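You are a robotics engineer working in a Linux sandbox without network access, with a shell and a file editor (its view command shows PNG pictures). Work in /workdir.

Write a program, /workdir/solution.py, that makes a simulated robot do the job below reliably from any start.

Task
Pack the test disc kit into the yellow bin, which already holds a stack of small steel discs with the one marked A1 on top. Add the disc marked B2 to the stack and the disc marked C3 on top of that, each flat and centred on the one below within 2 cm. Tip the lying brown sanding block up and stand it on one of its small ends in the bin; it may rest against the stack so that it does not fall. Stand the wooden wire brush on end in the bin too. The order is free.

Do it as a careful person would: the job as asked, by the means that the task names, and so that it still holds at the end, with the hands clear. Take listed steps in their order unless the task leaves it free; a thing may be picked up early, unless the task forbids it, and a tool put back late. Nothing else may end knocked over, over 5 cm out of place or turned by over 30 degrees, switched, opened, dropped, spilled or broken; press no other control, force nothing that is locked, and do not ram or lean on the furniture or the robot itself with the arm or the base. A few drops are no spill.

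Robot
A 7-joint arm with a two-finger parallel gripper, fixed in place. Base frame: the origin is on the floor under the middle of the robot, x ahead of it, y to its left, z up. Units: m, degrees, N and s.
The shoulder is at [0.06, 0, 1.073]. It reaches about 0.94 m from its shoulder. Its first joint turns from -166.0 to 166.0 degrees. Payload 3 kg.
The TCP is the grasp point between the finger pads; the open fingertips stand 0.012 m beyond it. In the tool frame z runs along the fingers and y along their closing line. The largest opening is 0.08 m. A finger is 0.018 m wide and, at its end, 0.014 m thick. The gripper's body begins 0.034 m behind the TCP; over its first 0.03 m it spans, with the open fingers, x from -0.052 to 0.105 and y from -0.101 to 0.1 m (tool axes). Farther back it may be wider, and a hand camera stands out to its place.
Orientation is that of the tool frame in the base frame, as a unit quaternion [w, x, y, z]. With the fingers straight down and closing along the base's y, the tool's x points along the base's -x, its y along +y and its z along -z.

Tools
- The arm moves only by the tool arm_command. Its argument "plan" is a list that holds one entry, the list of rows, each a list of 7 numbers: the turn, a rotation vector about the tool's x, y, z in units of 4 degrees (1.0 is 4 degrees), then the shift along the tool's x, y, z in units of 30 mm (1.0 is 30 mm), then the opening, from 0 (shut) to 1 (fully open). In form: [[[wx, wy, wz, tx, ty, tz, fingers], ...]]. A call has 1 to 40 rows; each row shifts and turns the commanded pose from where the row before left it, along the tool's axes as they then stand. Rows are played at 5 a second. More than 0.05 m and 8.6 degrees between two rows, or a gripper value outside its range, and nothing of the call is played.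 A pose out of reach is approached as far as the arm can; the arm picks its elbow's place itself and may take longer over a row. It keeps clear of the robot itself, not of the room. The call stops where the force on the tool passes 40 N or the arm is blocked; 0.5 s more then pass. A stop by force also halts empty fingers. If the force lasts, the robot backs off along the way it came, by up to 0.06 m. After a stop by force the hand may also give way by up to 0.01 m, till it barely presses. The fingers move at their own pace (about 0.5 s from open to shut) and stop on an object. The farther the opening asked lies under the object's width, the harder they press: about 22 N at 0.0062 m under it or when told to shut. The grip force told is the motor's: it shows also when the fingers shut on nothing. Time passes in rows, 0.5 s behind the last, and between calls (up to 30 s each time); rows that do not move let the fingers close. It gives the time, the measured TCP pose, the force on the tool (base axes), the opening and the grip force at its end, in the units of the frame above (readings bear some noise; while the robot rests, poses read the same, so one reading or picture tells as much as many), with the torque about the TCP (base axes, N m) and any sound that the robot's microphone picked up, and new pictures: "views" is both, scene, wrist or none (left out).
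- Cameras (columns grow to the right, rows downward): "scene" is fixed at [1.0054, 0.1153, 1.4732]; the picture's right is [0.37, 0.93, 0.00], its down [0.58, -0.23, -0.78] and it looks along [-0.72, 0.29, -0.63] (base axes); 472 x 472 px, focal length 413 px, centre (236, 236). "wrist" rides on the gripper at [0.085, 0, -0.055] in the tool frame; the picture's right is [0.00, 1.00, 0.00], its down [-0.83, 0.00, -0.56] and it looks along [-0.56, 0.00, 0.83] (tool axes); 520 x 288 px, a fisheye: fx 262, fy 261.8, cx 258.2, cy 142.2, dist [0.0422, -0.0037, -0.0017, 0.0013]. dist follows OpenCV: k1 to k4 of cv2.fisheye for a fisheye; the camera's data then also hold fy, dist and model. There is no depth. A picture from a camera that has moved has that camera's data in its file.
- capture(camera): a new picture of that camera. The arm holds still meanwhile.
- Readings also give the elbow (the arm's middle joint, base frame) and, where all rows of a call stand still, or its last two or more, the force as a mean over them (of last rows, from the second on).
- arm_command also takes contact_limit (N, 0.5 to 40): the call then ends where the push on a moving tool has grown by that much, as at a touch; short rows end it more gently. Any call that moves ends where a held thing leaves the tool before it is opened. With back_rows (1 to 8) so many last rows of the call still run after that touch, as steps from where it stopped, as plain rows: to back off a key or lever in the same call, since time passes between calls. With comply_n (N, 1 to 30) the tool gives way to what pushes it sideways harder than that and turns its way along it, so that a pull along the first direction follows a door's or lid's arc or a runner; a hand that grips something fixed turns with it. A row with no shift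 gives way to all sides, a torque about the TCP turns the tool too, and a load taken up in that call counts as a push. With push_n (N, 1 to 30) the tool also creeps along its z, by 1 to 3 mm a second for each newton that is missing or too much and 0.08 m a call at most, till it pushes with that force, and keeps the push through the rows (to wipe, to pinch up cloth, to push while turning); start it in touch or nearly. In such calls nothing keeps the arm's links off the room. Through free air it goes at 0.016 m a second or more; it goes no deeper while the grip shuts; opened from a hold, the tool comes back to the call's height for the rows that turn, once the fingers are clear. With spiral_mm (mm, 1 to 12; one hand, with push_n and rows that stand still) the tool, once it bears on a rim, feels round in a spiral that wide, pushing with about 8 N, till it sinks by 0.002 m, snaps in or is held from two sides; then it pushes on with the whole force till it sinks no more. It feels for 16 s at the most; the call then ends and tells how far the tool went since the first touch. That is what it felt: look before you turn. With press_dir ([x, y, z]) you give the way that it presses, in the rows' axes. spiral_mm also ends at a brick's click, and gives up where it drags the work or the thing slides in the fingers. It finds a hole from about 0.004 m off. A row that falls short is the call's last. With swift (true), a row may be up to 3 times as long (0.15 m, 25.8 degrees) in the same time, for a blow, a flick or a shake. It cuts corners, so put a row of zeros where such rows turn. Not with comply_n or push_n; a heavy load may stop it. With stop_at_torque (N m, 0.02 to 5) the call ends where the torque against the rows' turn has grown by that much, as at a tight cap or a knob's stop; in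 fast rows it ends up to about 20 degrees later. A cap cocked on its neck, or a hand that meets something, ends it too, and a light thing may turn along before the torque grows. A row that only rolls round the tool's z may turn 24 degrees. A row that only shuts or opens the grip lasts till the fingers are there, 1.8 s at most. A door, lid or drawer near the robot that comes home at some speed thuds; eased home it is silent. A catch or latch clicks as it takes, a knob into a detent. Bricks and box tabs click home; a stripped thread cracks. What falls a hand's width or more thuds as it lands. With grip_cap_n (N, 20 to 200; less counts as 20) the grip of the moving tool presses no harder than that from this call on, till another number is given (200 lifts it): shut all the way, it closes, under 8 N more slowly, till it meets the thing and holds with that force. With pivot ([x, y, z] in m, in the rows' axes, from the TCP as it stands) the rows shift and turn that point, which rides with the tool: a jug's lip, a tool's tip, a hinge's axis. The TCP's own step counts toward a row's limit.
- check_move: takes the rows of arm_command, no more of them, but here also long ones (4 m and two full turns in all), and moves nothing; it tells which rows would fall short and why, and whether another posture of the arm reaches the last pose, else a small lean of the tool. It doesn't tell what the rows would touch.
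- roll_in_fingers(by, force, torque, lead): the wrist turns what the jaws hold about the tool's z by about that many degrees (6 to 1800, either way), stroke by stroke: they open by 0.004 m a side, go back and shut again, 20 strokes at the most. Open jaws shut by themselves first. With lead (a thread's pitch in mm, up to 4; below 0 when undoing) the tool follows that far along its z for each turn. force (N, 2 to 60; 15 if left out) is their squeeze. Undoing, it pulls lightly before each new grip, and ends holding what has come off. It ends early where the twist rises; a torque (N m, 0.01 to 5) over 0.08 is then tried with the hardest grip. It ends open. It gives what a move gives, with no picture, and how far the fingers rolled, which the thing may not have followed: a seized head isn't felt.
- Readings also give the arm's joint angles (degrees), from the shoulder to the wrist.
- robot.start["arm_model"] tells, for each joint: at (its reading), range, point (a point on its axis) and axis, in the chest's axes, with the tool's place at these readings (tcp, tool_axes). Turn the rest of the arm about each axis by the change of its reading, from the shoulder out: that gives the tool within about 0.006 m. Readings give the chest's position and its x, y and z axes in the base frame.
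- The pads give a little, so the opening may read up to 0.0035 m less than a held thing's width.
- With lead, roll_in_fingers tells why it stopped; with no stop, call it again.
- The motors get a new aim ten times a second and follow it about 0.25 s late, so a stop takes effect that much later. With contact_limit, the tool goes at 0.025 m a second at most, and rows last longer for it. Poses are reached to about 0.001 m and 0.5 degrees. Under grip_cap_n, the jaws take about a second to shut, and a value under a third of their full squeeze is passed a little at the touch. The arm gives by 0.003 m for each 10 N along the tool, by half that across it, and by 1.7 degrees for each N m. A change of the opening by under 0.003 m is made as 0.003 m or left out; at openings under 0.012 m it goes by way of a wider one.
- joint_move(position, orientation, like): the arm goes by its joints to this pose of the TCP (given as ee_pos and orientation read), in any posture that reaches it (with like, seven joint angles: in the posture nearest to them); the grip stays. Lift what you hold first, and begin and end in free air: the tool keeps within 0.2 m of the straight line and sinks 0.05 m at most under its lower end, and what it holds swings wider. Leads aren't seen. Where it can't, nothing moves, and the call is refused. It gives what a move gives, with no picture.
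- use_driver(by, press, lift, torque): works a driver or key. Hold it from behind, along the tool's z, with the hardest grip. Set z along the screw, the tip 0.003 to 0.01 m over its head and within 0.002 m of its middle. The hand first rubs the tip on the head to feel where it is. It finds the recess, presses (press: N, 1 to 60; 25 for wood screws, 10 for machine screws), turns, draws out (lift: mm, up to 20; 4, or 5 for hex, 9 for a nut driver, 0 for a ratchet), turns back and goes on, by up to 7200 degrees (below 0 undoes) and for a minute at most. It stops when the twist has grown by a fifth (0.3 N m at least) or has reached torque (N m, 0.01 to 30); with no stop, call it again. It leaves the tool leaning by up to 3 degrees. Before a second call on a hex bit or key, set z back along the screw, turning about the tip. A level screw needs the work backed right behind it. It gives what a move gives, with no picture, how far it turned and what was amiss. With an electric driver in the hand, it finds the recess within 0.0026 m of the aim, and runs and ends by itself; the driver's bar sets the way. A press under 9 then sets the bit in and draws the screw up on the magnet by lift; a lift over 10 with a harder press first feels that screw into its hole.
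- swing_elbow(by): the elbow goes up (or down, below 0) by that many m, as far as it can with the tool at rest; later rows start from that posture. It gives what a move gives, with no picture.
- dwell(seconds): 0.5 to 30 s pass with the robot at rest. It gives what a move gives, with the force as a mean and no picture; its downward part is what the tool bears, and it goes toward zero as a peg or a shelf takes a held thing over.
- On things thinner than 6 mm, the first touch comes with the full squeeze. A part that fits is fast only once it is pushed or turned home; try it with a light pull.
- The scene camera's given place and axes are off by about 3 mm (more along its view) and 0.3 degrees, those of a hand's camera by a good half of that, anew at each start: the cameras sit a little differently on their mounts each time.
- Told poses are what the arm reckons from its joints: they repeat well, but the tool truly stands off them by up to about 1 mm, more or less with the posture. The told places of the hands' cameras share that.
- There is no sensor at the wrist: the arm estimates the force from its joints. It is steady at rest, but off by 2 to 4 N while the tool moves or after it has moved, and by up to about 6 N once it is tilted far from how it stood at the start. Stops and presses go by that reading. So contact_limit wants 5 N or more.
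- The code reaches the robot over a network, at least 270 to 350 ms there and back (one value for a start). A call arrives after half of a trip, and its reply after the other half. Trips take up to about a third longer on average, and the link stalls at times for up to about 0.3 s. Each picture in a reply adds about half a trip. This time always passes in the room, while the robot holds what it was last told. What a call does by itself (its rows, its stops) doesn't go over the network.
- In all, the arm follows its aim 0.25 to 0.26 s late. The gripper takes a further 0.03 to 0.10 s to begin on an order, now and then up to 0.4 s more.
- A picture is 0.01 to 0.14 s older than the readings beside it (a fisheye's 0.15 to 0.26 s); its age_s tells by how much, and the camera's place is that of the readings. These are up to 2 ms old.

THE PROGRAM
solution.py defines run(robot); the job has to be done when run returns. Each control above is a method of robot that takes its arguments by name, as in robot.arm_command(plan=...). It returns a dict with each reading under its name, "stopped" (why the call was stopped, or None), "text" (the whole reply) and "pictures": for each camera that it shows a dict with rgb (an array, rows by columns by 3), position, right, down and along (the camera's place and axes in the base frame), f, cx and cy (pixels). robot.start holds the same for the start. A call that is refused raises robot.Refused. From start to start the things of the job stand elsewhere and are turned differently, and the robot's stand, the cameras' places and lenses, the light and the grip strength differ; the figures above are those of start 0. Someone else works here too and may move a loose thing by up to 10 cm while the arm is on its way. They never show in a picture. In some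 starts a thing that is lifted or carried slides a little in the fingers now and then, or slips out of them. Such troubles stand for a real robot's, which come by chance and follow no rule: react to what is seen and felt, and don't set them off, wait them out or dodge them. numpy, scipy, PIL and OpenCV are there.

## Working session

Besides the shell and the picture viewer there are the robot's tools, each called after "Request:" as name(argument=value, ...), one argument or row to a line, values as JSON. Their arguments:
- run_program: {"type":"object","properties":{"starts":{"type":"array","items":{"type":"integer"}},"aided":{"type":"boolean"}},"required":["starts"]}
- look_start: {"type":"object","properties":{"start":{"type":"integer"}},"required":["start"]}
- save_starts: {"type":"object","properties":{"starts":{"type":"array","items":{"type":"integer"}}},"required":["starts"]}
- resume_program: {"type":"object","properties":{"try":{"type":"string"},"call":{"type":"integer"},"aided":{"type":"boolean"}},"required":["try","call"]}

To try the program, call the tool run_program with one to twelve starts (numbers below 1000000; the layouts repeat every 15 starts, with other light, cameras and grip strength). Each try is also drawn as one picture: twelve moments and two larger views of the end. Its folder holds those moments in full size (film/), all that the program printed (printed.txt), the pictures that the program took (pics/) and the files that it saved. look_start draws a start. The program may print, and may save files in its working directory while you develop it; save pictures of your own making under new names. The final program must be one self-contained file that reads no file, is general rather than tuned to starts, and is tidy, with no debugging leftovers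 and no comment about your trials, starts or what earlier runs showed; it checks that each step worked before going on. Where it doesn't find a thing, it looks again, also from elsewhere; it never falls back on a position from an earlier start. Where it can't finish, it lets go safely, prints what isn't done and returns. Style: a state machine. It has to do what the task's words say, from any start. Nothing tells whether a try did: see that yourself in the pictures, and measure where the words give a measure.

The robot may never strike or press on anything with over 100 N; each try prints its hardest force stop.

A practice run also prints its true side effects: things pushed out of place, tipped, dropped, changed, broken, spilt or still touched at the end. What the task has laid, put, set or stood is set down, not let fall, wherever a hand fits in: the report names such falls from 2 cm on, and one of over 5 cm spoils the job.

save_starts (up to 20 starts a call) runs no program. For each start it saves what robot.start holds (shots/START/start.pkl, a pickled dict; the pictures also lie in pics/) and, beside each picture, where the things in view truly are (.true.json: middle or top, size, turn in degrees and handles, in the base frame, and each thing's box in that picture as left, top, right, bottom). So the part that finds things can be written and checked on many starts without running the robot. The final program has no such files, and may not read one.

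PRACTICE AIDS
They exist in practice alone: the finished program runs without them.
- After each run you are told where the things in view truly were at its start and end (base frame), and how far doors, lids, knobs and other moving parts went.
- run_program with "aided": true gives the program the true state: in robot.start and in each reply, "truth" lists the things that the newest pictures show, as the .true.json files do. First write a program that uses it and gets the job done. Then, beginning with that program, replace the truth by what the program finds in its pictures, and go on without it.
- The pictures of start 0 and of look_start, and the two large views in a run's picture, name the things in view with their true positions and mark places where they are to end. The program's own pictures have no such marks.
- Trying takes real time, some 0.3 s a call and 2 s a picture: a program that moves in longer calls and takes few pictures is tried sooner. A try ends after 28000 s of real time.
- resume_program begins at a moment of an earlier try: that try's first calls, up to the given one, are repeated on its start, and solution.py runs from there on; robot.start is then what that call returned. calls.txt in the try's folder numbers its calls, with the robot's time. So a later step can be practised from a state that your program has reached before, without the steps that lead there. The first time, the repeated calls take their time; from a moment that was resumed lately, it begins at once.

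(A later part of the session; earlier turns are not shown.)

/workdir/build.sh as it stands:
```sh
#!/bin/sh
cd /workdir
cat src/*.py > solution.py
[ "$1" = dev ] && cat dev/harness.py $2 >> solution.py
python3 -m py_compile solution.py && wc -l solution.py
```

```bash
cd /workdir && ./build.sh && wc -l solution.py && python -m pyflakes solution.py; python -c "import ast;ast.parse(open('solution.py').read())"; sed -n 1,420p solution.py
```

```text
1438 solution.py
1438 solution.py
"""Packs the test disc kit into the yellow bin.

Discs B2 and C3 go on the stack.  The sanding block is tipped up on the table, taken again from
above and stood in the bin.  The wire brush is taken by the end of its handle, so that it swings
head down, and is stood in a back corner, where the stack and two walls keep it from falling.

Poses are pairs (position, rotation matrix) in the base frame; lengths in m, angles in degrees.
"""
from collections import Counter, namedtuple
from enum import Enum, auto
from itertools import product

import cv2
import numpy as np
from scipy import ndimage
from scipy.spatial import ConvexHull
from scipy.spatial.transform import Rotation

# ---------------------------------------------------------------------------- geometry

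X, Y, Z = np.eye(3)
DOWN = np.diag([-1.0, 1.0, -1.0])


def unit(v):
    return v / (np.linalg.norm(v, axis=-1, keepdims=True) + 1e-12)


def turn(axis, degrees):
    return Rotation.from_rotvec(unit(np.asarray(axis, float)) * np.radians(degrees)).as_matrix()


def rotation_vector(matrix):
    return np.degrees(Rotation.from_matrix(matrix).as_rotvec())


def heading(v):
    return np.degrees(np.arctan2(v[1], v[0]))


def level(v):
    return np.asarray(v, float) * [1, 1, 0]


def angle_between(a, b):
    return np.degrees(np.arccos(np.clip(unit(a) @ unit(b), -1, 1)))


def ramp(value, zero, one):
    return np.clip((value - zero) / (one - zero), 0, 1)


class Pose(namedtuple("Pose", "p R")):
    def __matmul__(self, other):
        return Pose(self.p + self.R @ other.p, self.R @ other.R)

    def inverse(self):
        return Pose(-self.R.T @ self.p, self.R.T)

    def apply(self, points):
        return np.asarray(points, float) @ self.R.T + self.p

    def shifted(self, by):
        return Pose(self.p + by, self.R)

    def at_height(self, z):
        return Pose(level(self.p) + z * Z, self.R)

    def turned(self, rotation, about=None):
        about = self.p if about is None else about
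        return Pose(about + rotation @ (self.p - about), rotation @ self.R)

    def towards(self, other, share):
        rest = rotation_vector(other.R @ self.R.T)
        return Pose(self.p + share * (other.p - self.p), turn(rest, share * np.linalg.norm(rest)) @ self.R)

    def gap(self, other):
        return np.linalg.norm(other.p - self.p), np.linalg.norm(rotation_vector(other.R @ self.R.T))


def steps_between(a, b, length, angle):
    """The poses from just after a up to b, at most so far apart."""
    distance, degrees = a.gap(b)
    count = int(max(1, np.ceil(distance / length), np.ceil(degrees / angle)))
    return [a.towards(b, (k + 1) / count) for k in range(count)]


def box_corners(xs, ys, zs):
    return np.array(list(product(xs, ys, zs)), float)


def box_surface(xs, ys, zs, spacing=0.009):
    axes = [np.linspace(a, b, int(np.ceil(abs(b - a) / spacing)) + 1) for a, b in (xs, ys, zs)]
    points = box_corners(*axes)
    return points[np.any([np.isin(points[:, k], axes[k][[0, -1]]) for k in range(3)], axis=0)]


def ring(radius, z, count):
    a = np.arange(count) * 2 * np.pi / count
    return np.column_stack([radius * np.cos(a), radius * np.sin(a), np.full(count, z)])



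# ---------------------------------------------------------------------------- shapes

TABLE = 0.80
DISC_RADIUS, DISC_FACE_RADIUS, DISC_HEIGHT = 0.034, 0.0334, 0.02
BLOCK_SIZE = np.array([0.11, 0.062, 0.03])
BIN_FLOOR, BIN_RIM, BIN_SIDE, BIN_BACK = 0.004, 0.125, 0.0705, 0.1145

# A shape stands out in one layer of a picture and is made of convex parts, given by their corners.
Shape = namedtuple("Shape", "name layer parts")


def bar(*sections):
    """A part along x with bevelled edges, from its cross sections (x, half width, bottom, top)."""
    return np.array([(x, side * (half - inset), z) for x, half, low, high in sections for side in (-1, 1)
                     for inset, z in ((0.003, low), (0, low + 0.003), (0, high - 0.003), (0.003, high))])


DISC = Shape("disc", "bright", [np.vstack([ring(DISC_RADIUS, z, 40) for z in (-0.01, 0.01)])])
BLOCK = Shape("sanding block", "wood", [bar((-0.055, 0.031, -0.015, 0.015), (0.055, 0.031, -0.015, 0.015))])

# The brush has x toward its head and z out of its back.
BRUSH = Shape("wire brush", "wood", [bar(*[(x, half, 0.005, 0.02) for x, half in outline]) for outline in (
    [(-0.1345, 0.004), (-0.132, 0.0075), (-0.128, 0.0102), (-0.12, 0.0112), (-0.085, 0.0106), (-0.014, 0.0088)],
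    [(-0.014, 0.0088), (0.005, 0.013), (0.016, 0.0145), (0.07, 0.0145), (0.12, 0.013), (0.127, 0.01), (0.132, 0.004)])])
BRISTLES = box_corners((0.016, 0.125), (-0.011, 0.011), (-0.02, 0.005))

# The bin has its origin on the table and y toward the high back wall, where the stack is.
BIN = Shape("bin", "yellow", [
    box_corners((-0.0735, 0.0735), (-0.115, 0.1175), (0, 0.065)),
    box_corners((-0.0735, 0.0735), (BIN_BACK, 0.1175), (0, BIN_RIM)),
    box_corners((-0.074, -BIN_SIDE), (-0.115, 0.1175), (0, BIN_RIM)),
    box_corners((BIN_SIDE, 0.074), (-0.115, 0.1175), (0, BIN_RIM))])


def parts_at(shape, pose, bristles=False):
    return [pose.apply(part) for part in shape.parts + [BRISTLES] * (bristles and shape is BRUSH)]


def finger_parts(width):
    return [np.vstack([box_corners((-0.0105, 0.0105), (s * width / 2, s * (width / 2 + thick)), [z])
                       for z, thick in ((0.012, 0.014), (-0.025, 0.027), (-0.036, 0.027))]) for s in (-1, 1)]


# ---------------------------------------------------------------------------- seeing


class View:
    """One picture: its camera and the layers that are searched.  What is hidden reads as nan."""

    def __init__(self, picture, hidden=(), mount_error=np.zeros(3)):
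        self.axes = Rotation.from_matrix([picture[k] for k in ("right", "down", "along")]).as_matrix()
        self.eye = picture["position"] + mount_error @ self.axes
        self.focal = np.array([picture["f"], picture.get("fy", picture["f"])])
        self.centre = np.array([picture["cx"], picture["cy"]]) - 0.5
        self.dist = picture["dist"] if picture.get("model") == "fisheye" else None

        rgb = cv2.GaussianBlur(np.asarray(picture["rgb"], np.float32), (0, 0), 0.7)
        peak = rgb.max(2)
        grey = rgb[(np.ptp(rgb, axis=2) < 0.3 * peak) & (peak > 70) & (peak < 250)]
        rgb /= np.median(grey, axis=0) if len(grey) else 150
        red, green, blue = rgb.transpose(2, 0, 1)
        warmth = (red - blue) / (red + blue + 0.12)
        hue = (red - green) / np.maximum(red - blue, 0.01)
        bright, tint = np.log(blue + 0.15), np.ptp(rgb, axis=2) / (rgb.max(2) + 0.1)
        steep = np.hypot(*np.gradient(cv2.GaussianBlur(bright, (0, 0), 1.0)))
        busy = ndimage.binary_closing((steep > 0.018) | (blue < 0.45) | (tint > 0.22), np.ones((7, 7)), border_value=1)
        patches, _ = ndimage.label(~busy)
        self.layers = {
            "bright": bright,
            "tint": tint,
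            "rough": ramp(cv2.GaussianBlur(steep, (0, 0), 2.0), 0.015, 0.04) * ramp(tint, 0.35, 0.2),
            "bare": (~busy & (np.bincount(patches.ravel())[patches] > 700)).astype(np.float32),
            "blue": ramp(warmth, -0.12, -0.24),
            "yellow": ramp(warmth, 0.1, 0.45) * ramp(hue, 0.42, 0.32) * ramp(hue, 0.0, 0.1),
            "wood": ramp(warmth, 0.04, 0.22) * ramp(hue, 0.29, 0.39) * ramp(hue, 0.8, 0.65) * ramp(red, 0.15, 0.35)}
        self.hide(hidden)

    def covered_by(self, parts):
        mask = np.zeros(self.layers["tint"].shape, np.uint8)
        for part in parts:
            cv2.fillConvexPoly(mask, cv2.convexHull(self.pixels(part).round().astype(np.int32)), 1)
        return mask > 0

    def hide(self, parts):
        mask = ndimage.maximum_filter(self.covered_by(parts), 7)
        for layer in self.layers.values():
            layer[mask] = np.nan

    def pixels(self, points):
        seen = (points - self.eye) @ self.axes.T
        aside = np.hypot(seen[..., 0], seen[..., 1]) + 1e-9
        angle = np.minimum(np.arctan2(aside, seen[..., 2]), 1.5)
        radius = np.tan(angle) if self.dist is None else angle * np.polyval([*self.dist[::-1], 1], angle ** 2)
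        return seen[..., :2] * (radius / aside)[..., None] * self.focal + self.centre

    def at_pixels(self, layer, pixels):
        return ndimage.map_coordinates(self.layers[layer], [pixels[..., 1], pixels[..., 0]], order=1, cval=np.nan)

    def at(self, layer, points):
        return self.at_pixels(layer, self.pixels(points))


def mean_of_seen(values, unseen=0.0):
    count = np.isfinite(values).sum(0)
    return np.where(count > 0, np.nansum(values, axis=0) / np.maximum(count, 1), unseen)


def level_grid(centre, half, spacing):
    steps = np.arange(-round(half / spacing), round(half / spacing) + 1) * spacing
    return centre + steps[:, None, None] * X + steps[None, :, None] * Y


def silhouette(shape, eye):
    """Points on the shape's outline as seen from eye, and outward directions there (shape's frame)."""
    if shape is DISC:
        outward = ring(1, 0, 60)
        return DISC_FACE_RADIUS * outward + DISC_HEIGHT / 2 * Z, outward
    ahead = unit(np.vstack(shape.parts).mean(0) - eye)
    side = unit(np.cross(ahead, np.eye(3)[np.abs(ahead).argmin()]))
    across = np.column_stack([side, np.cross(ahead, side)])

    def flat(points):
        return (points - eye) @ across / np.maximum((points - eye) @ ahead, 0.01)[:, None]

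    parts = shape.parts + [BRISTLES] * (shape is BRUSH and bool(eye[2] < 0))
    hulls = [ConvexHull(flat(part)) for part in parts]
    found = []
    for part, hull in zip(parts, hulls):
        corners = part[hull.vertices]
        sides = np.roll(corners, -1, axis=0) - corners
        lengths = np.linalg.norm(flat(corners + sides) - flat(corners), axis=1)
        ends = np.cumsum(lengths)
        along = np.arange(0.003, ends[-1], 0.008)
        k = np.searchsorted(ends, along)
        points = corners[k] + sides[k] * (1 - (ends[k] - along) / lengths[k])[:, None]
        outward = unit(np.cross(sides[k], points - eye))
        probe = flat(points + 0.0005 * outward)
        covered = np.any([(probe @ h.equations[:, :2].T + h.equations[:, 2]).max(1) < 0 for h in hulls], axis=0)
        if part is not BRISTLES:
            found.append((points[~covered], outward[~covered]))
        elif unit(part.mean(0) - eye)[2] < 0.75:    # seen end on, the bristles do not hide the wood
            found.append((points[covered], -outward[covered]))
    return tuple(np.vstack(column) for column in zip(*found))


def edge_offsets(shape, pose, view, reach):
    """For the outline's points in view: where they are, their normals in the picture, how many
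    pixels farther out the picture's edge lies, and how clear that edge is (0 to 1)."""
    eye = pose.inverse().apply(view.eye)
    points, outward = silhouette(shape, eye)
    pixels = view.pixels(pose.apply(points))
    along = np.cross(Z, outward) if shape is DISC else np.cross(points - eye, outward)
    normals = unit(view.pixels(pose.apply(points + 0.001 * unit(along))) - pixels)[:, ::-1] * [1, -1]
    normals *= np.sign(np.sum(normals * (view.pixels(pose.apply(points + 0.001 * outward)) - pixels), 1))[:, None]
    steps = np.arange(-reach - 2, reach + 2.1, 0.25)
    profile = view.at_pixels(shape.layer, pixels[:, None] + steps[:, None] * normals[:, None])
    seen = np.isfinite(profile[:, np.abs(steps) < 3]).all(1)
    fall = np.nan_to_num(-ndimage.gaussian_filter1d(profile, 2.5, axis=1, order=1) * 4)
    if shape is DISC:
        flank_shows = np.sum(outward * unit(eye - points), axis=1) > 0.05
        fall = np.where(flank_shows[:, None], fall, np.abs(fall)) * 4
    best = (fall * np.exp(-0.5 * (steps / reach) ** 2)).argmax(1)
    clarity = ramp(fall[np.arange(len(best)), best], 0.04, 0.16)
    return pose.apply(points)[seen], normals[seen], steps[best][seen], clarity[seen]


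def agreement(shape, pose, view):
    """The share of the outline in view that lies on an edge; nan where little of it is in view."""
    points, _, offsets, clarity = edge_offsets(shape, pose, view, 3)
    if len(points) < 20:
        return np.nan
    slack = 1.5 + 0.002 * view.focal[0] / np.linalg.norm(points - view.eye, axis=1)
    return np.mean(clarity * (np.abs(offsets) < slack))


def fits(shape, pose, views):
    return float(mean_of_seen(np.array([agreement(shape, pose, view) for view in views])))


def fit(shape, pose, views, play, axes=np.eye(3), reaches=(8, 5, 3, 3, 2, 2)):
    """Moves the shape till its outline lies on the edges in the views.  play tells how far it may
    be off along (m) and about (degrees) each of the axes."""
    play = np.array(play, float) * np.repeat([1, np.pi / 180], 3)
    total = np.zeros(6)
    for reach in reaches:
        slopes, offsets, weights = [], [], []
        for view in views:
            points, normals, offset, clarity = edge_offsets(shape, pose, view, reach)
            moves = [*axes.T] + [np.cross(axis, points - pose.p) for axis in axes.T]
            shifts = [(view.pixels(points + 1e-4 * move) - view.pixels(points)) / 1e-4 for move in moves]
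            slopes.append(np.column_stack([np.sum(shift * normals, axis=1) for shift in shifts]) * play)
            offsets.append(offset)
            weights.append(clarity)
        slopes, offsets, weights = map(np.concatenate, (slopes, offsets, weights))
        step = np.zeros(6)
        for spread in np.geomspace(reach, 1, 5):
            weighted = slopes.T * 0.1 * weights / (1 + ((offsets - slopes @ step) / spread) ** 2)
            step = np.linalg.solve(weighted @ slopes + np.eye(6), weighted @ offsets - total)
        total += step
        shift, spin = (step * play).reshape(2, 3) @ axes.T
        pose = pose.turned(Rotation.from_rotvec(spin).as_matrix()).shifted(shift)
    return pose


ON_A_LEVEL = (0.03, 0.03, 0, 0, 0, 20)


def peaks(score, count, apart):
    tops = np.argwhere(score == ndimage.maximum_filter(score, apart))
    return [tuple(k) for k in tops[np.argsort(-score[tuple(tops.T)])[:count]]]


def find_yellow(view, centre, half):
    """The middle of the largest yellow patch, if it is large enough to be the bin."""
    spacing = 0.005
    grid = level_grid(level(centre) + (TABLE + BIN_RIM / 2) * Z, half, spacing)
    patches, _ = ndimage.label(view.at("yellow", grid) > 0.5)
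    sizes = np.bincount(patches[patches > 0], minlength=1)
    return grid[patches == sizes.argmax()].mean(0) if sizes.max() * spacing ** 2 > 0.008 else None


def find_discs(views, centre, half, top, count):
    """The likeliest places of a disc with its top face at that height: [(score, pose)]."""
    spacing = 0.0025
    grid, scores = level_grid(level(centre) + top * Z, half, spacing), []
    inner = np.linalg.norm(level_grid(np.zeros(3), 0.024, spacing), axis=2) < 0.024
    inner = (inner / inner.sum()).astype(np.float32)
    for view in views:
        bright = view.at("bright", grid)
        slope = np.nan_to_num(np.stack(np.gradient(bright), axis=2))
        steep = np.linalg.norm(slope, axis=2)
        slope *= (ramp(steep, 0.01, 0.06) / (steep + 1e-9))[..., None]
        score = np.zeros(bright.shape, np.float32)
        for dx, dy, _ in ring(1, 0, 32):
            edge = np.abs(slope @ [dx, dy]) - np.abs(slope @ [-dy, dx])
            score += np.roll(edge, np.round(-DISC_RADIUS / spacing * np.array([dx, dy])).astype(int), (0, 1)) / 32
        unlike = 0.5 * ramp(steep, 0.03, 0.1) + ramp(np.nan_to_num(view.at("tint", grid)), 0.25, 0.6)
        scores.append(np.where(np.isnan(bright), np.nan, score - cv2.filter2D(unlike, -1, inner)))
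    score = mean_of_seen(np.array(scores), -1)
    return [(score[k], Pose(grid[k] - DISC_HEIGHT / 2 * Z, np.eye(3))) for k in peaks(score, count, 21)]


def find_shape(shape, rest, views, centre, half):
    """The likeliest poses of a shape whose height and tilt are those of rest: [(score, pose)]."""
    if shape is DISC:
        return find_discs(views, centre, half, rest.p[2] + DISC_HEIGHT / 2, 4)
    spacing = 0.003
    parts = [part @ rest.R.T for part in shape.parts]
    radius = max(np.linalg.norm(level(part), axis=1).max() for part in parts) + 0.025
    middle = round(radius / spacing)
    grid = level_grid(level(centre) + (rest.p[2] + np.vstack(parts)[:, 2].max() - 0.004) * Z, half + radius, spacing)
    layer = mean_of_seen(np.array([view.at(shape.layer, grid) for view in views]), 0.2).astype(np.float32)
    best = (-np.inf, None)
    for yaw in range(0, 360, 5):
        inside = np.zeros((2 * middle + 1,) * 2, np.uint8)
        for part in parts:
            corners = ((part @ turn(Z, yaw).T)[:, 1::-1] / spacing + middle) * 8
            cv2.fillConvexPoly(inside, cv2.convexHull(corners.round().astype(np.int32)), 1, shift=3)
        gap = cv2.distanceTransform(1 - inside, cv2.DIST_L2, 3)
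        around = (gap > 0) & (gap < 6)
        kernel = (inside / inside.sum() - around / around.sum()).astype(np.float32)
        score = cv2.matchTemplate(layer, kernel, cv2.TM_CCORR)
        i, j = np.unravel_index(score.argmax(), score.shape)
        if score[i, j] > best[0]:
            best = score[i, j], Pose(level(grid[i + middle, j + middle]) + rest.p[2] * Z, turn(Z, yaw) @ rest.R)
    return [best]


def wood_match(brush, view):
    """How many more pixels of wood than of other things the brush's wood would cover at this pose."""
    mask = view.covered_by(parts_at(BRUSH, brush))
    if brush.inverse().apply(view.eye)[2] < 0:
        mask &= ~view.covered_by([brush.apply(BRISTLES)])
    return np.nansum(2 * view.layers["wood"][mask] - 1)


def bristly(shape, pose, views):
    """A small bonus where bristles show as a brush at this pose has them, or are hidden under it."""
    if shape is not BRUSH or pose.R[2, 2] > 0.7:
        return 0.04
    points = pose.apply(np.linspace([0.025, 0, -0.011], [0.115, 0, -0.011], 20))
    return 0.15 * mean_of_seen(np.concatenate([view.at("rough", points) for view in views]))


def locate(shape, rests, views, centre, half=0.13):
    """The poses near centre at which the shape's outline fits the views, the best first."""
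    poses = [pose for rest in rests for score, pose in find_shape(shape, rest, views, centre, half) if score > 0.15]
    if shape is BIN or shape is BRUSH:
        poses += [pose.turned(turn(Z, 180), pose.apply(0.0125 * Z)) for pose in poses]
    poses = [fit(shape, pose, views, ON_A_LEVEL) for pose in poses]
    scores = [(fits(shape, pose, views), pose) for pose in poses]
    return [pose for score, pose in sorted(scores, key=lambda a: -a[0] - bristly(shape, a[1], views)) if score > 0.72]

# The marks as printed near a disc's rim, one character for each 0.7 mm.
MARK_NAMES = ("B2", "C3")
MARK_PRINT = """
    .++++++++.....+####+..  .....+##+.......+##+..
    .###+++###...+##++##+.  ...+#######...+######.
    .##.....##+..+#...+##.  ..##+....+#+..##+.+##+
    .##.....##........+#+.  ..##......++..+....##.
    .##+...+#+.......+##+.  .+#+..............+##.
    .########+......+##+..  .+#+............+###+.
    .##+++++##+....+##+...  .+#+............+###+.
    .##.....+##...+##+....  .+##...............##+
    .##.....+##..+##+.....  ..##+.....++..++...###
    .##+...++##..###+++++.  ..+##+...+##.+##+.+##+
    .#########...########.  ...+#######+..#######.
    .++++++++....++++++++.  ....++##++.....+###+..
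"""


def detail(image):
    return image - cv2.GaussianBlur(image, (0, 0), 5)


def read_mark(disc, views):
    """The mark on top of the disc, or None where it cannot be told."""
python3.13: No module named pyflakes
```

```bash
cd /workdir && sed -n 420,860p solution.py
```

```text
    """The mark on top of the disc, or None where it cannot be told."""
    ink = np.array([[[".+#".index(c) for c in word] for word in line.split()]
                    for line in MARK_PRINT.strip().splitlines()], np.float32).swapaxes(0, 1)
    patch = level_grid(DISC_HEIGHT / 2 * Z - 0.0225 * Y, 0.0112, 0.0007).swapaxes(0, 1)[::-1][5:-5]
    likeness = []
    for view in views:
        pose = fit(DISC, disc, [view], (0.003, 0.003, 0.001, 0, 0, 0), reaches=(3, 2, 2))
        blur = 1.1 * np.linalg.norm(view.eye - pose.p) / view.focal[0] / 0.0007
        crops = [view.at("bright", pose.p + patch @ turn(Z, yaw).T) for yaw in range(0, 360, 4)]
        crops = [detail(crop) for crop in crops if np.isfinite(crop).all() and crop.std() > 0.01]
        if crops:
            prints = [-detail(cv2.GaussianBlur(np.pad(mark, 6), (0, 0), blur))[4:-4, 4:-4] for mark in ink]
            likeness.append([max(cv2.matchTemplate(crop, printed, cv2.TM_CCOEFF_NORMED).max() for crop in crops)
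                             for printed in prints])
    legible = [scores for scores in likeness if max(scores) > 0.75]
    if not legible:
        return None
    scores = np.mean(legible, axis=0)
    return MARK_NAMES[scores.argmax()] if np.ptp(scores) > 0.07 else None

# ---------------------------------------------------------------------------- the arm

FULL_OPENING = 0.08
CAMERA_AT = np.array([0.085, 0.0, -0.055])
STRAIN_LIMIT = 1.0


class Kinematics:
    """The arm's model, for many postures at once (angles in radians)."""

    def __init__(self, start):
        model, axes = start["arm_model"], np.array(start["chest axes"])
        chest = np.array(start["chest position"])
        self.zero = np.radians(model["at"])
        self.low, self.high = np.radians(model["range"]).T
        self.points = np.array(model["point"]) @ axes + chest
        self.axes = unit(np.array(model["axis"]) @ axes)
        self.tool = Pose(np.array(model["tcp"]) @ axes + chest, (np.array(model["tool_axes"]) @ axes).T)
        self.shoulder = self.points[1]

    def forward(self, q):
        """Tool positions and rotations, and each joint's axis and a point on it."""
        rotation, shift = np.tile(np.eye(3), (len(q), 1, 1)), np.zeros((len(q), 3))
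        axes, points = np.empty((2, len(q), 7, 3))
        for k, (axis, point) in enumerate(zip(self.axes, self.points)):
            axes[:, k], points[:, k] = rotation @ axis, rotation @ point + shift
            angle, cross = (q[:, k] - self.zero[k])[:, None, None], np.cross(np.eye(3), axis)
            rotation = rotation @ (np.eye(3) + np.sin(angle) * cross + (1 - np.cos(angle)) * (cross @ cross))
            shift = points[:, k] - rotation @ point
        return rotation @ self.tool.p + shift, rotation @ self.tool.R, axes, points

    def links(self, q):
        """Centres and radii of balls that cover the arm from its elbow to its last joint."""
        _, _, axes, points = self.forward(q)
        balls = [(points[:, 5] - back * axes[:, 4] + aside * axes[:, 5], radius) for back, aside, radius in (
            (0, -0.01, 0.058), (0, 0.035, 0.058), (0, 0.08, 0.058), (0.07, 0.08, 0.04), (0.12, 0.08, 0.04),
            (0.17, 0.08, 0.04), (0.2, 0, 0.065), (0.3, 0, 0.065))]
        balls += [(points[:, 3], 0.09), (points[:, 6] - 0.13 * axes[:, 6], 0.06)]
        centres, radii = zip(*balls)
        return np.stack(centres, axis=1), np.array(radii)

    def excursion(self, q):
        return (2 * q - self.low - self.high) / (self.high - self.low)

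    def follow(self, poses, q, rounds=30):
        """Postures for the poses, each sought from its q, and their strain (below 1 is usable)."""
        p, R, q = np.array([a.p for a in poses]), np.array([a.R for a in poses]), np.array(q)
        for k in range(rounds):
            now, frame, axes, points = self.forward(q)
            miss = np.hstack([p - now, 0.3 * Rotation.from_matrix(R @ frame.swapaxes(1, 2)).as_rotvec()])
            Jt = np.concatenate([np.cross(axes, now[:, None] - points), 0.3 * axes], axis=2)
            J = Jt.swapaxes(1, 2)
            ease = -0.25 * self.excursion(q) ** 5
            ease[:, 2] -= 0.15 * q[:, 2]
            ease = ease[..., None] * (k < rounds - 6)
            step = (ease + Jt @ np.linalg.solve(J @ Jt + 2e-4 * np.eye(6), miss[..., None] - J @ ease))[..., 0]
            q = np.clip(q + step / np.maximum(1, np.abs(step).max(1, keepdims=True) / 0.4), self.low, self.high)
            q[:, 3] = np.maximum(q[:, 3], np.radians(30))
        worst = np.max([(np.abs(self.excursion(q)).max(1) / 0.96) ** 8,
                        (0.025 / np.linalg.svd(J, compute_uv=False)[:, -1]) ** 2,
                        (np.degrees(q[:, 2]) / 70) ** 2], axis=0)
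        return q, worst + 500 * np.linalg.norm(miss, axis=1)

    def solve(self, poses):
        """The easiest elbow-up posture for each pose, and its strain."""
        wrists = list(product((-70, 0, 70), (-160, -45, 70)))
        seeds = np.radians([[heading(a.p - self.shoulder), 20, 0, 100, q5, 70, q7]
                            for a in poses for q5, q7 in wrists])
        q, strain = self.follow([a for a in poses for _ in wrists], seeds)
        best = strain.reshape(len(poses), -1).argmin(1) + len(wrists) * np.arange(len(poses))
        return q[best], strain[best]


class Arm:
    """Moves the tool through poses and keeps the last readings."""

    def __init__(self, robot):
        self.robot, self.reading = robot, robot.start
        self.model = Kinematics(robot.start)
        self.opening = FULL_OPENING

    @property
    def pose(self):
        w, x, y, z = self.reading["orientation"]
        return Pose(np.array(self.reading["ee_pos"]), Rotation.from_quat([x, y, z, w]).as_matrix())

    @property
    def joints(self):
        return np.radians(self.reading["joint angles"])

    @property
    def width(self):
        return self.reading["gripper_width"]

    def rows(self, route, length, angle):
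        rows, last = [], self.pose
        for goal in route:
            for pose in steps_between(last, goal, length, angle):
                step = last.inverse() @ pose
                rows.append([*rotation_vector(step.R) / 4, *step.p / 0.03, self.opening / FULL_OPENING])
                last = pose
        return np.array(rows).tolist()

    def strain_along(self, *route):
        """The worst strain to expect on straight lines through the poses."""
        q, last, worst = [self.joints], self.pose, 0
        for goal in route:
            for pose in steps_between(last, goal, 0.05, 14):
                q, strain = self.model.follow([pose], q, rounds=8)
                worst = max(worst, strain[0])
            last = goal
        return worst

    def can_follow(self, *route):
        try:
            return "would fall short" not in self.robot.check_move(plan=[self.rows(route, 0.15, 30)])
        except self.robot.Refused:
            return False

    def move(self, *route, speed=0.15, **options):
        """Goes through the poses on straight lines; tells whether it got to the last."""
        rows = self.rows(route, speed / 5, 7)
        for k in range(0, len(rows), 40):
            self.reading = self.robot.arm_command(plan=[rows[k:k + 40]], **options)
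            if self.reading["stopped"]:
                return False
        distance, degrees = self.pose.gap(route[-1])
        return distance < 0.006 and degrees < 2.5

    def jump(self, pose, posture):
        """Goes to the pose by the joints; only for free air, well above everything."""
        x, y, z, w = Rotation.from_matrix(pose.R).as_quat().tolist()
        try:
            self.reading = self.robot.joint_move(position=pose.p.tolist(), orientation=[w, x, y, z],
                                                 like=np.degrees(posture).tolist())
        except self.robot.Refused:
            return False
        return not self.reading["stopped"] and self.pose.gap(pose)[0] < 0.006

    def feel(self, *route, speed=0.025, limit=8):
        """A slow move that ends at the first touch."""
        return self.move(*route, speed=speed, contact_limit=limit)

    def set_fingers(self, opening, rows=4, **options):
        self.opening = opening
        self.reading = self.robot.arm_command(plan=[[[0, 0, 0, 0, 0, 0, opening / FULL_OPENING]] * rows], **options)



# ---------------------------------------------------------------------------- planning

CLUTTER_TOP = TABLE + 0.05
JAR_TOP = TABLE + 0.115
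CLEAR_OF_ALL = TABLE + 0.145
FREE_AIR = CLEAR_OF_ALL + 0.05
APPROACH = 0.06

HAND = np.vstack([box_surface((-0.021, 0.021), (-0.102, 0.102), (-0.06, -0.034)),
                  box_surface((-0.027, 0.027), (-0.102, 0.102), (-0.115, -0.06)),
                  box_surface((-0.052, -0.03), (-0.016, 0.016), (-0.086, -0.046)),
                  box_surface((0.075, 0.105), (-0.013, 0.013), (-0.085, -0.048)),
                  box_surface((-0.036, 0.036), (-0.088, -0.04), (-0.16, -0.115)),
                  *[ring(0.046, z, 32) for z in np.arange(-0.2, -0.105, 0.01)]])


def hand_points(opening):
    fingers = [box_surface((-0.0095, 0.0095), (s * opening / 2, s * (opening / 2 + thick)), zs, 0.007)
               for s in (-1, 1) for thick, zs in ((0.016, (0, 0.012)), (0.021, (-0.012, 0)), (0.027, (-0.034, -0.012)))]
    return np.vstack([HAND, *fingers])


def box_distance(beyond):
    """Signed distance from a box, given how far the points lie beyond it along each axis."""
    return np.linalg.norm(np.maximum(beyond, 0), axis=-1) + np.minimum(beyond.max(-1), 0)


class Room:
    """What the hand keeps clear of: solids that are known well, and the clutter round one thing.

    Clutter is whatever is not bare table, nor the thing or its shadow.  It is taken as low, but
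    for the jars with blue lids."""

    SPACING, HALF = 0.004, 0.3

    def __init__(self, solids, views, shape, pose):
        self.solids = solids
        grid = level_grid(level(pose.p), self.HALF, self.SPACING)
        self.corner = grid[0, 0]
        low = ~np.any([view.at("bare", grid + (TABLE + 0.02) * Z) > 0.5 for view in views], axis=0)
        aside = -np.max([depth_inside(part, grid) for part in parts_at(shape, pose)], axis=0)
        low = ndimage.binary_opening(low & (aside > 0.014))
        low = ndimage.binary_closing(ndimage.binary_propagation(low & (aside > 0.03), mask=low), iterations=3)
        jars = mean_of_seen(np.array([view.at("blue", grid + (JAR_TOP - 0.01) * Z) for view in views])) > 0.6
        jars = ndimage.binary_dilation(ndimage.binary_opening(jars), iterations=2)
        self.low, self.jars = self.distances(low), self.distances(jars)

    def distances(self, taken):
        if not taken.any():
            return np.ones(taken.shape)
        return (ndimage.distance_transform_edt(~taken) - ndimage.distance_transform_edt(taken)) * self.SPACING

    def from_map(self, distances, top, points):
        cells = np.moveaxis(points - self.corner, -1, 0)[:2] / self.SPACING
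        aside = ndimage.map_coordinates(distances, cells, order=1, cval=1.0)
        return box_distance(np.stack([aside, points[..., 2] - top], axis=-1))

    def from_clutter(self, points):
        return self.from_map(self.low, CLUTTER_TOP, points)

    def from_solids(self, points):
        nearest = self.from_map(self.jars, JAR_TOP, points)
        for shape, pose in self.solids:
            local = pose.inverse().apply(points)
            if shape is DISC:
                beyond = [np.linalg.norm(local[..., :2], axis=-1) - DISC_RADIUS, np.abs(local[..., 2]) - DISC_HEIGHT / 2]
                nearest = np.minimum(nearest, box_distance(np.stack(beyond, axis=-1)))
                continue
            for part in shape.parts:
                nearest = np.minimum(nearest, box_distance(np.maximum(part.min(0) - local, local - part.max(0))))
        return nearest

    def crowding(self, poses, points):
        """Near 0 where the points are in the open at all the poses, over 1 where they may touch."""
        points = np.vstack([pose.apply(points) for pose in poses])
        points = points[points[:, 2] < max([JAR_TOP] + [np.vstack(parts_at(*s))[:, 2].max() for s in self.solids]) + 0.03]
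        if not len(points):
            return 0.0
        solid, clutter = self.from_solids(points).min(), self.from_clutter(points).min()
        if solid < 0.001 or points[:, 2].min() < TABLE + 0.002:
            return np.inf
        return (np.exp((0.003 - solid) / 0.008) + 3 * ramp(solid, 0.004, 0.001)
                + np.exp(-max(clutter, 0) / 0.008) + 100 * max(-clutter, 0))


def depth_inside(corners, points):
    """How far the points lie inside the outline that the corners have from above."""
    sides = ConvexHull(corners[:, :2]).equations
    return -(points[..., :2] @ sides[:, :2].T + sides[:, 2]).max(-1)


def backed_off(tool, by=APPROACH):
    return tool.shifted(-by * tool.R[:, 2])


def overhead(tool):
    return above(backed_off(tool), (), FREE_AIR)


def above(tool, load, lowest=CLEAR_OF_ALL):
    """The tool at this pose or straight above it, with all of the hand and its load that high."""
    points = tool.apply(np.vstack([HAND, *finger_parts(FULL_OPENING), *load]))
    return tool.shifted(max(0, lowest - points[:, 2].min()) * Z)


# A grip is the tool's pose in the thing's frame, the thing's pose in the tool's once lifted, and
# the way that the thing swings about the tool's y (1 or -1; 0 where it is held firmly).
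Grip = namedtuple("Grip", "tool held swings")
# A move takes a thing, by one of the grips on any of its like poses, to one of the goals (cost, pose).
Move = namedtuple("Move", "shape opening width grips likes goals")
Plan = namedtuple("Plan", "cost crowding thing grip posture")


def firm_grip(point, rotation):
    tool = Pose(np.array(point, float), rotation)
    return Grip(tool, tool.inverse(), 0)


def spun(pose, step):
    return [pose.turned(turn(Z, yaw)) for yaw in range(0, 360, step)]


def stack_move(disc, below):
    grips = [firm_grip((0, 0, 0.009), turn(Y, pitch) @ DOWN) for pitch in (0, -9, 9, -18, 18, -27, 27)]
    goals = [(0, goal) for goal in spun(below.shifted(DISC_HEIGHT * Z), 15)]
    return Move(DISC, FULL_OPENING, 2 * DISC_RADIUS, grips, spun(disc, 15), goals)


ON_END, ON_SIDE = turn(Y, -90), turn(X, 90)


def lies_flat(thing):
    return abs(thing.R[2, 2]) > 0.7


def tip_move(block, spots):
    """The hand leans toward the end that comes up, and as far the other way after the quarter turn."""
    width, height = BLOCK_SIZE[[1, 2] if lies_flat(block) else [2, 1]]
    upright = np.eye(3) if lies_flat(block) else ON_SIDE.T
    grips = [firm_grip(upright @ [0.03, 0, height / 2 - 0.01], upright @ turn(Y, lean) @ turn(Z, side) @ DOWN)
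             for lean, side in ((35, 0), (45, 0), (25, 180))]
    goals = [(cost, goal) for cost, spot in spots
             for goal in spun(Pose(level(spot) + (TABLE + BLOCK_SIZE[0] / 2) * Z, ON_END), 20)]
    return Move(BLOCK, min(FULL_OPENING, width + 0.025), width, grips, spun(block, 180), goals)


def free_spots(room, block, table):
    """Places near the block where it can stand: on the table, clear of things, away from the edge."""
    spots = level_grid(level(block.p) + (TABLE + 0.01) * Z, 0.12, 0.03).reshape(-1, 3)
    space = np.minimum(room.from_clutter(spots), room.from_solids(spots))
    inside, away = depth_inside(table, spots), np.linalg.norm(level(spots - block.p), axis=1)
    cost = ramp(space, 0.12, 0.04) + ramp(inside, 0.1, 0.02) + 2 * away
    usable = np.flatnonzero((away < 0.001) | ((space > 0.05) & (inside > 0.04)))
    return [(cost[k], spots[k]) for k in usable[np.argsort(cost[usable])[:8]]]


def drag_move(model, room, move, thing, table):
    """Draws a lying thing, with the fingertips on its top, to where the hand has room for the move."""
    corners = np.vstack(move.shape.parts)
    body = box_surface(*np.column_stack([corners.min(0), corners.max(0)]) * 0.9)
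    top = np.vstack(parts_at(move.shape, thing, bristles=True))[:, 2].max()
    middle = thing.apply([0.06, 0, 0.0125]) if move.shape is BRUSH else thing.p
    tips = Pose(middle, turn(Z, heading(thing.R[:, 0])) @ DOWN).at_height(top + 0.012)
    goals = []
    for shift, yaw in product([offset for radius in (0.04, 0.08, 0.12) for offset in ring(radius, 0, 12)], (0, -30, 30)):
        goal = thing.turned(turn(Z, yaw), tips.p).shifted(shift)
        way = np.vstack([pose.apply(body) for pose in steps_between(thing, goal, 0.02, 10)])
        if depth_inside(table, goal.p) > 0.035 and min(room.from_clutter(way).min(), room.from_solids(way).min()) > 0:
            likes = [goal @ thing.inverse() @ like for like in move.likes]
            cost, crowding, _ = weigh_picks(model, room, move, list(product(likes, move.grips[:5])))
            if np.isfinite(cost).any() and crowding[cost.argmin()] < 1:
                goals.append(((cost + crowding).min() + 4 * np.linalg.norm(shift) + abs(yaw) / 100, goal))
    grips = [firm_grip(*thing.inverse() @ tips.turned(turn(thing.R[:, 0], lean) @ turn(Z, yaw)).shifted(rise * Z))
             for yaw in (-90, 90) for lean, rise in ((0, 0), (-18, 0.002), (18, 0.002), (-35, 0.003), (35, 0.003))]
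    return Move(move.shape, 0.055, 0, grips, [thing], sorted(goals, key=lambda goal: goal[0])[:6])


def block_move(block, box):
    grips = [firm_grip((0.042, 0, 0), ON_END.T @ turn(X, pitch) @ turn(Z, 90) @ DOWN) for pitch in (0, -10, 10)]
    goal = box @ Pose(np.array([0, -0.03, BIN_FLOOR + BLOCK_SIZE[0] / 2]), ON_END)
    return Move(BLOCK, 0.055, BLOCK_SIZE[2], grips, spun(block, 180), [(0, pose) for pose in spun(goal, 90)])


BRUSH_GRIP = np.array([-0.11, 0, 0.012])
BRUSH_FOOT = np.array([0.132, 0, 0.0125])
BRUSH_SAG = 30  # held by its edges, the swinging brush stops about this far from the vertical
HEAD_DOWN = np.column_stack([-Z, -X, Y])
# Ways to hold the brush: the hand's turn about the fingers, and a swing that keeps the head in view.
BRUSH_HOLDS = ((0, 12), (0, 0), (0, -10), (180, -5), (180, -17))
# Ways to stand the brush between the stack and the side wall: cost, turn, and the foot's x and y.
CORNER_STANDS = ((0, 0, 0.051, 0.085), (0.3, 12, 0.0485, 0.087))
BRUSH_LEAN = 9.5  # toward the back wall, just short of touching it


def upright_axes(brush):
    """Level axes along a lying brush, in its frame: as it lies, and as the fingers will square it."""
    upright = brush.R.T @ turn(Z, heading(brush.R[:, 0]))
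    return upright, turn(X, 90 * round(rotation_vector(upright)[0] / 90))


def side_grip(brush, lean, side):
    """A brush on its side does not swing freely: it is held firmly and the hand makes the quarter turn."""
    tool, gripped = [Pose(np.array([-0.08, 0, 0.0125]) + 0.005 * axes[:, 2], axes @ turn(Y, -lean) @ turn(Z, side) @ DOWN)
                     for axes in upright_axes(brush)]
    return Grip(tool, gripped.inverse(), 0)


def swinging_grip(brush, roll, pitch, side, swing):
    """A light grip on the handle's end; the brush is to hang that far from the line of the fingers."""
    upright, squared = upright_axes(brush)
    hanging = turn(Z, side) @ turn(Y, -swing) @ np.column_stack([Z, Y, -X]) @ squared.T
    short = max(0, TABLE + 0.017 - brush.apply(BRUSH_GRIP)[2])
    tool = backed_off(Pose(BRUSH_GRIP, upright @ turn(X, roll) @ turn(Z, side) @ DOWN @ turn(Y, pitch)), short)
    return Grip(tool, Pose(short * Z - hanging @ BRUSH_GRIP, hanging), -1 if side else 1)


def brush_move(brush, box, stack):
    if lies_flat(brush):
        grips = [swinging_grip(brush, roll, pitch, *hold)
                 for roll in (0, -15, 15) for pitch in (0, -15, 15, 30) for hold in BRUSH_HOLDS]
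    else:
        grips = [side_grip(brush, lean, side) for lean, side in ((50, 180), (40, 180), (28, 180), (15, 180), (20, 0))]
    goals = []
    for side, (cost, yaw, x, y) in product((-1, 1), CORNER_STANDS):
        crowded = max(side * box.inverse().apply(disc.p)[0] for disc in stack)
        rotation = turn(X, -BRUSH_LEAN) @ turn(Z, side * yaw) @ HEAD_DOWN
        foot = np.array([side * (x + crowded / 2), y, BIN_FLOOR])
        goals.append((cost + 100 * crowded, box @ Pose(foot - rotation @ BRUSH_FOOT, rotation)))
    return Move(BRUSH, 0.05, 0.0228 if lies_flat(brush) else 0.0145, grips, [brush], goals)


def handle_arc(brush, tool, grip, degrees):
    """The hand's way as it raises the brush's handle by that angle about the lowest edge of the head,
    which stays put on the table while the handle turns in the fingers."""
    edges = brush.apply([(0.125, 0, -0.02), (0.13, 0, 0.02), (0.125, -0.012, 0.012), (0.125, 0.012, 0.012)])
    edge, hinge = edges[edges[:, 2].argmin()], grip.swings * tool.R[:, 1]
    return [Pose(tool.turned(turn(hinge, angle), edge).p, tool.R) for angle in np.linspace(0, degrees, 7)[1:]]


def lift_route(shape, thing, grip, shoulder):
    """What is held firmly goes straight up.  The brush is raised about its head, or draws the head in
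    where that lies far out; in the air the hand then tilts on till it has the wanted swing."""
    tool = thing @ grip.tool
    if not grip.swings:
        return [above(tool, parts_at(shape, grip.held))]
    arc = handle_arc(thing, tool, grip, 90 - BRUSH_SAG)
    if np.linalg.norm(level(arc[-1].p - shoulder)) > max(0.76, np.linalg.norm(level(tool.p - shoulder)) + 0.03):
        arc = [tool.at_height(pose.p[2]) for pose in arc]
    inward = level(shoulder - arc[-1].p)
    spare = max(0, np.linalg.norm(inward) - 0.6)
    high = arc[-1].at_height(CLEAR_OF_ALL + 0.25)
    sagging = turn(np.cross(Z, thing.R[:, 0]), 90 - BRUSH_SAG) @ thing.R
    return [*arc, high.shifted(unit(inward) * spare / 2),
            Pose(high.p + unit(inward) * spare, sagging @ grip.held.R.T)]


def weigh(model, room, routes, opening):
    """For each route of tool poses, which begins with its lowest: its cost, how crowded it is, and
    the posture at each of its poses."""
    hand = hand_points(opening)
    crowding = np.array([room.crowding([route[0], backed_off(route[0], APPROACH / 2), backed_off(route[0]), route[1]], hand)
                         for route in routes])
    cost, postures = np.full(len(routes), np.inf), np.zeros((len(routes), len(routes[0]), 7))
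    free = np.flatnonzero(np.isfinite(crowding))
    if len(free):
        q, strain = model.solve([routes[k][0] for k in free])
        centres, radii = model.links(q)
        space = (np.minimum(room.from_solids(centres), centres[..., 2] - CLUTTER_TOP) - radii).min(1)
        crowding[free] += np.where(space > 0.003, 3 * ramp(space, 0.02, 0.003), np.inf)
        postures[free, 0] = q
        for stage in range(1, len(routes[0])):
            q, later = model.follow([routes[k][stage] for k in free], q, rounds=16)
```

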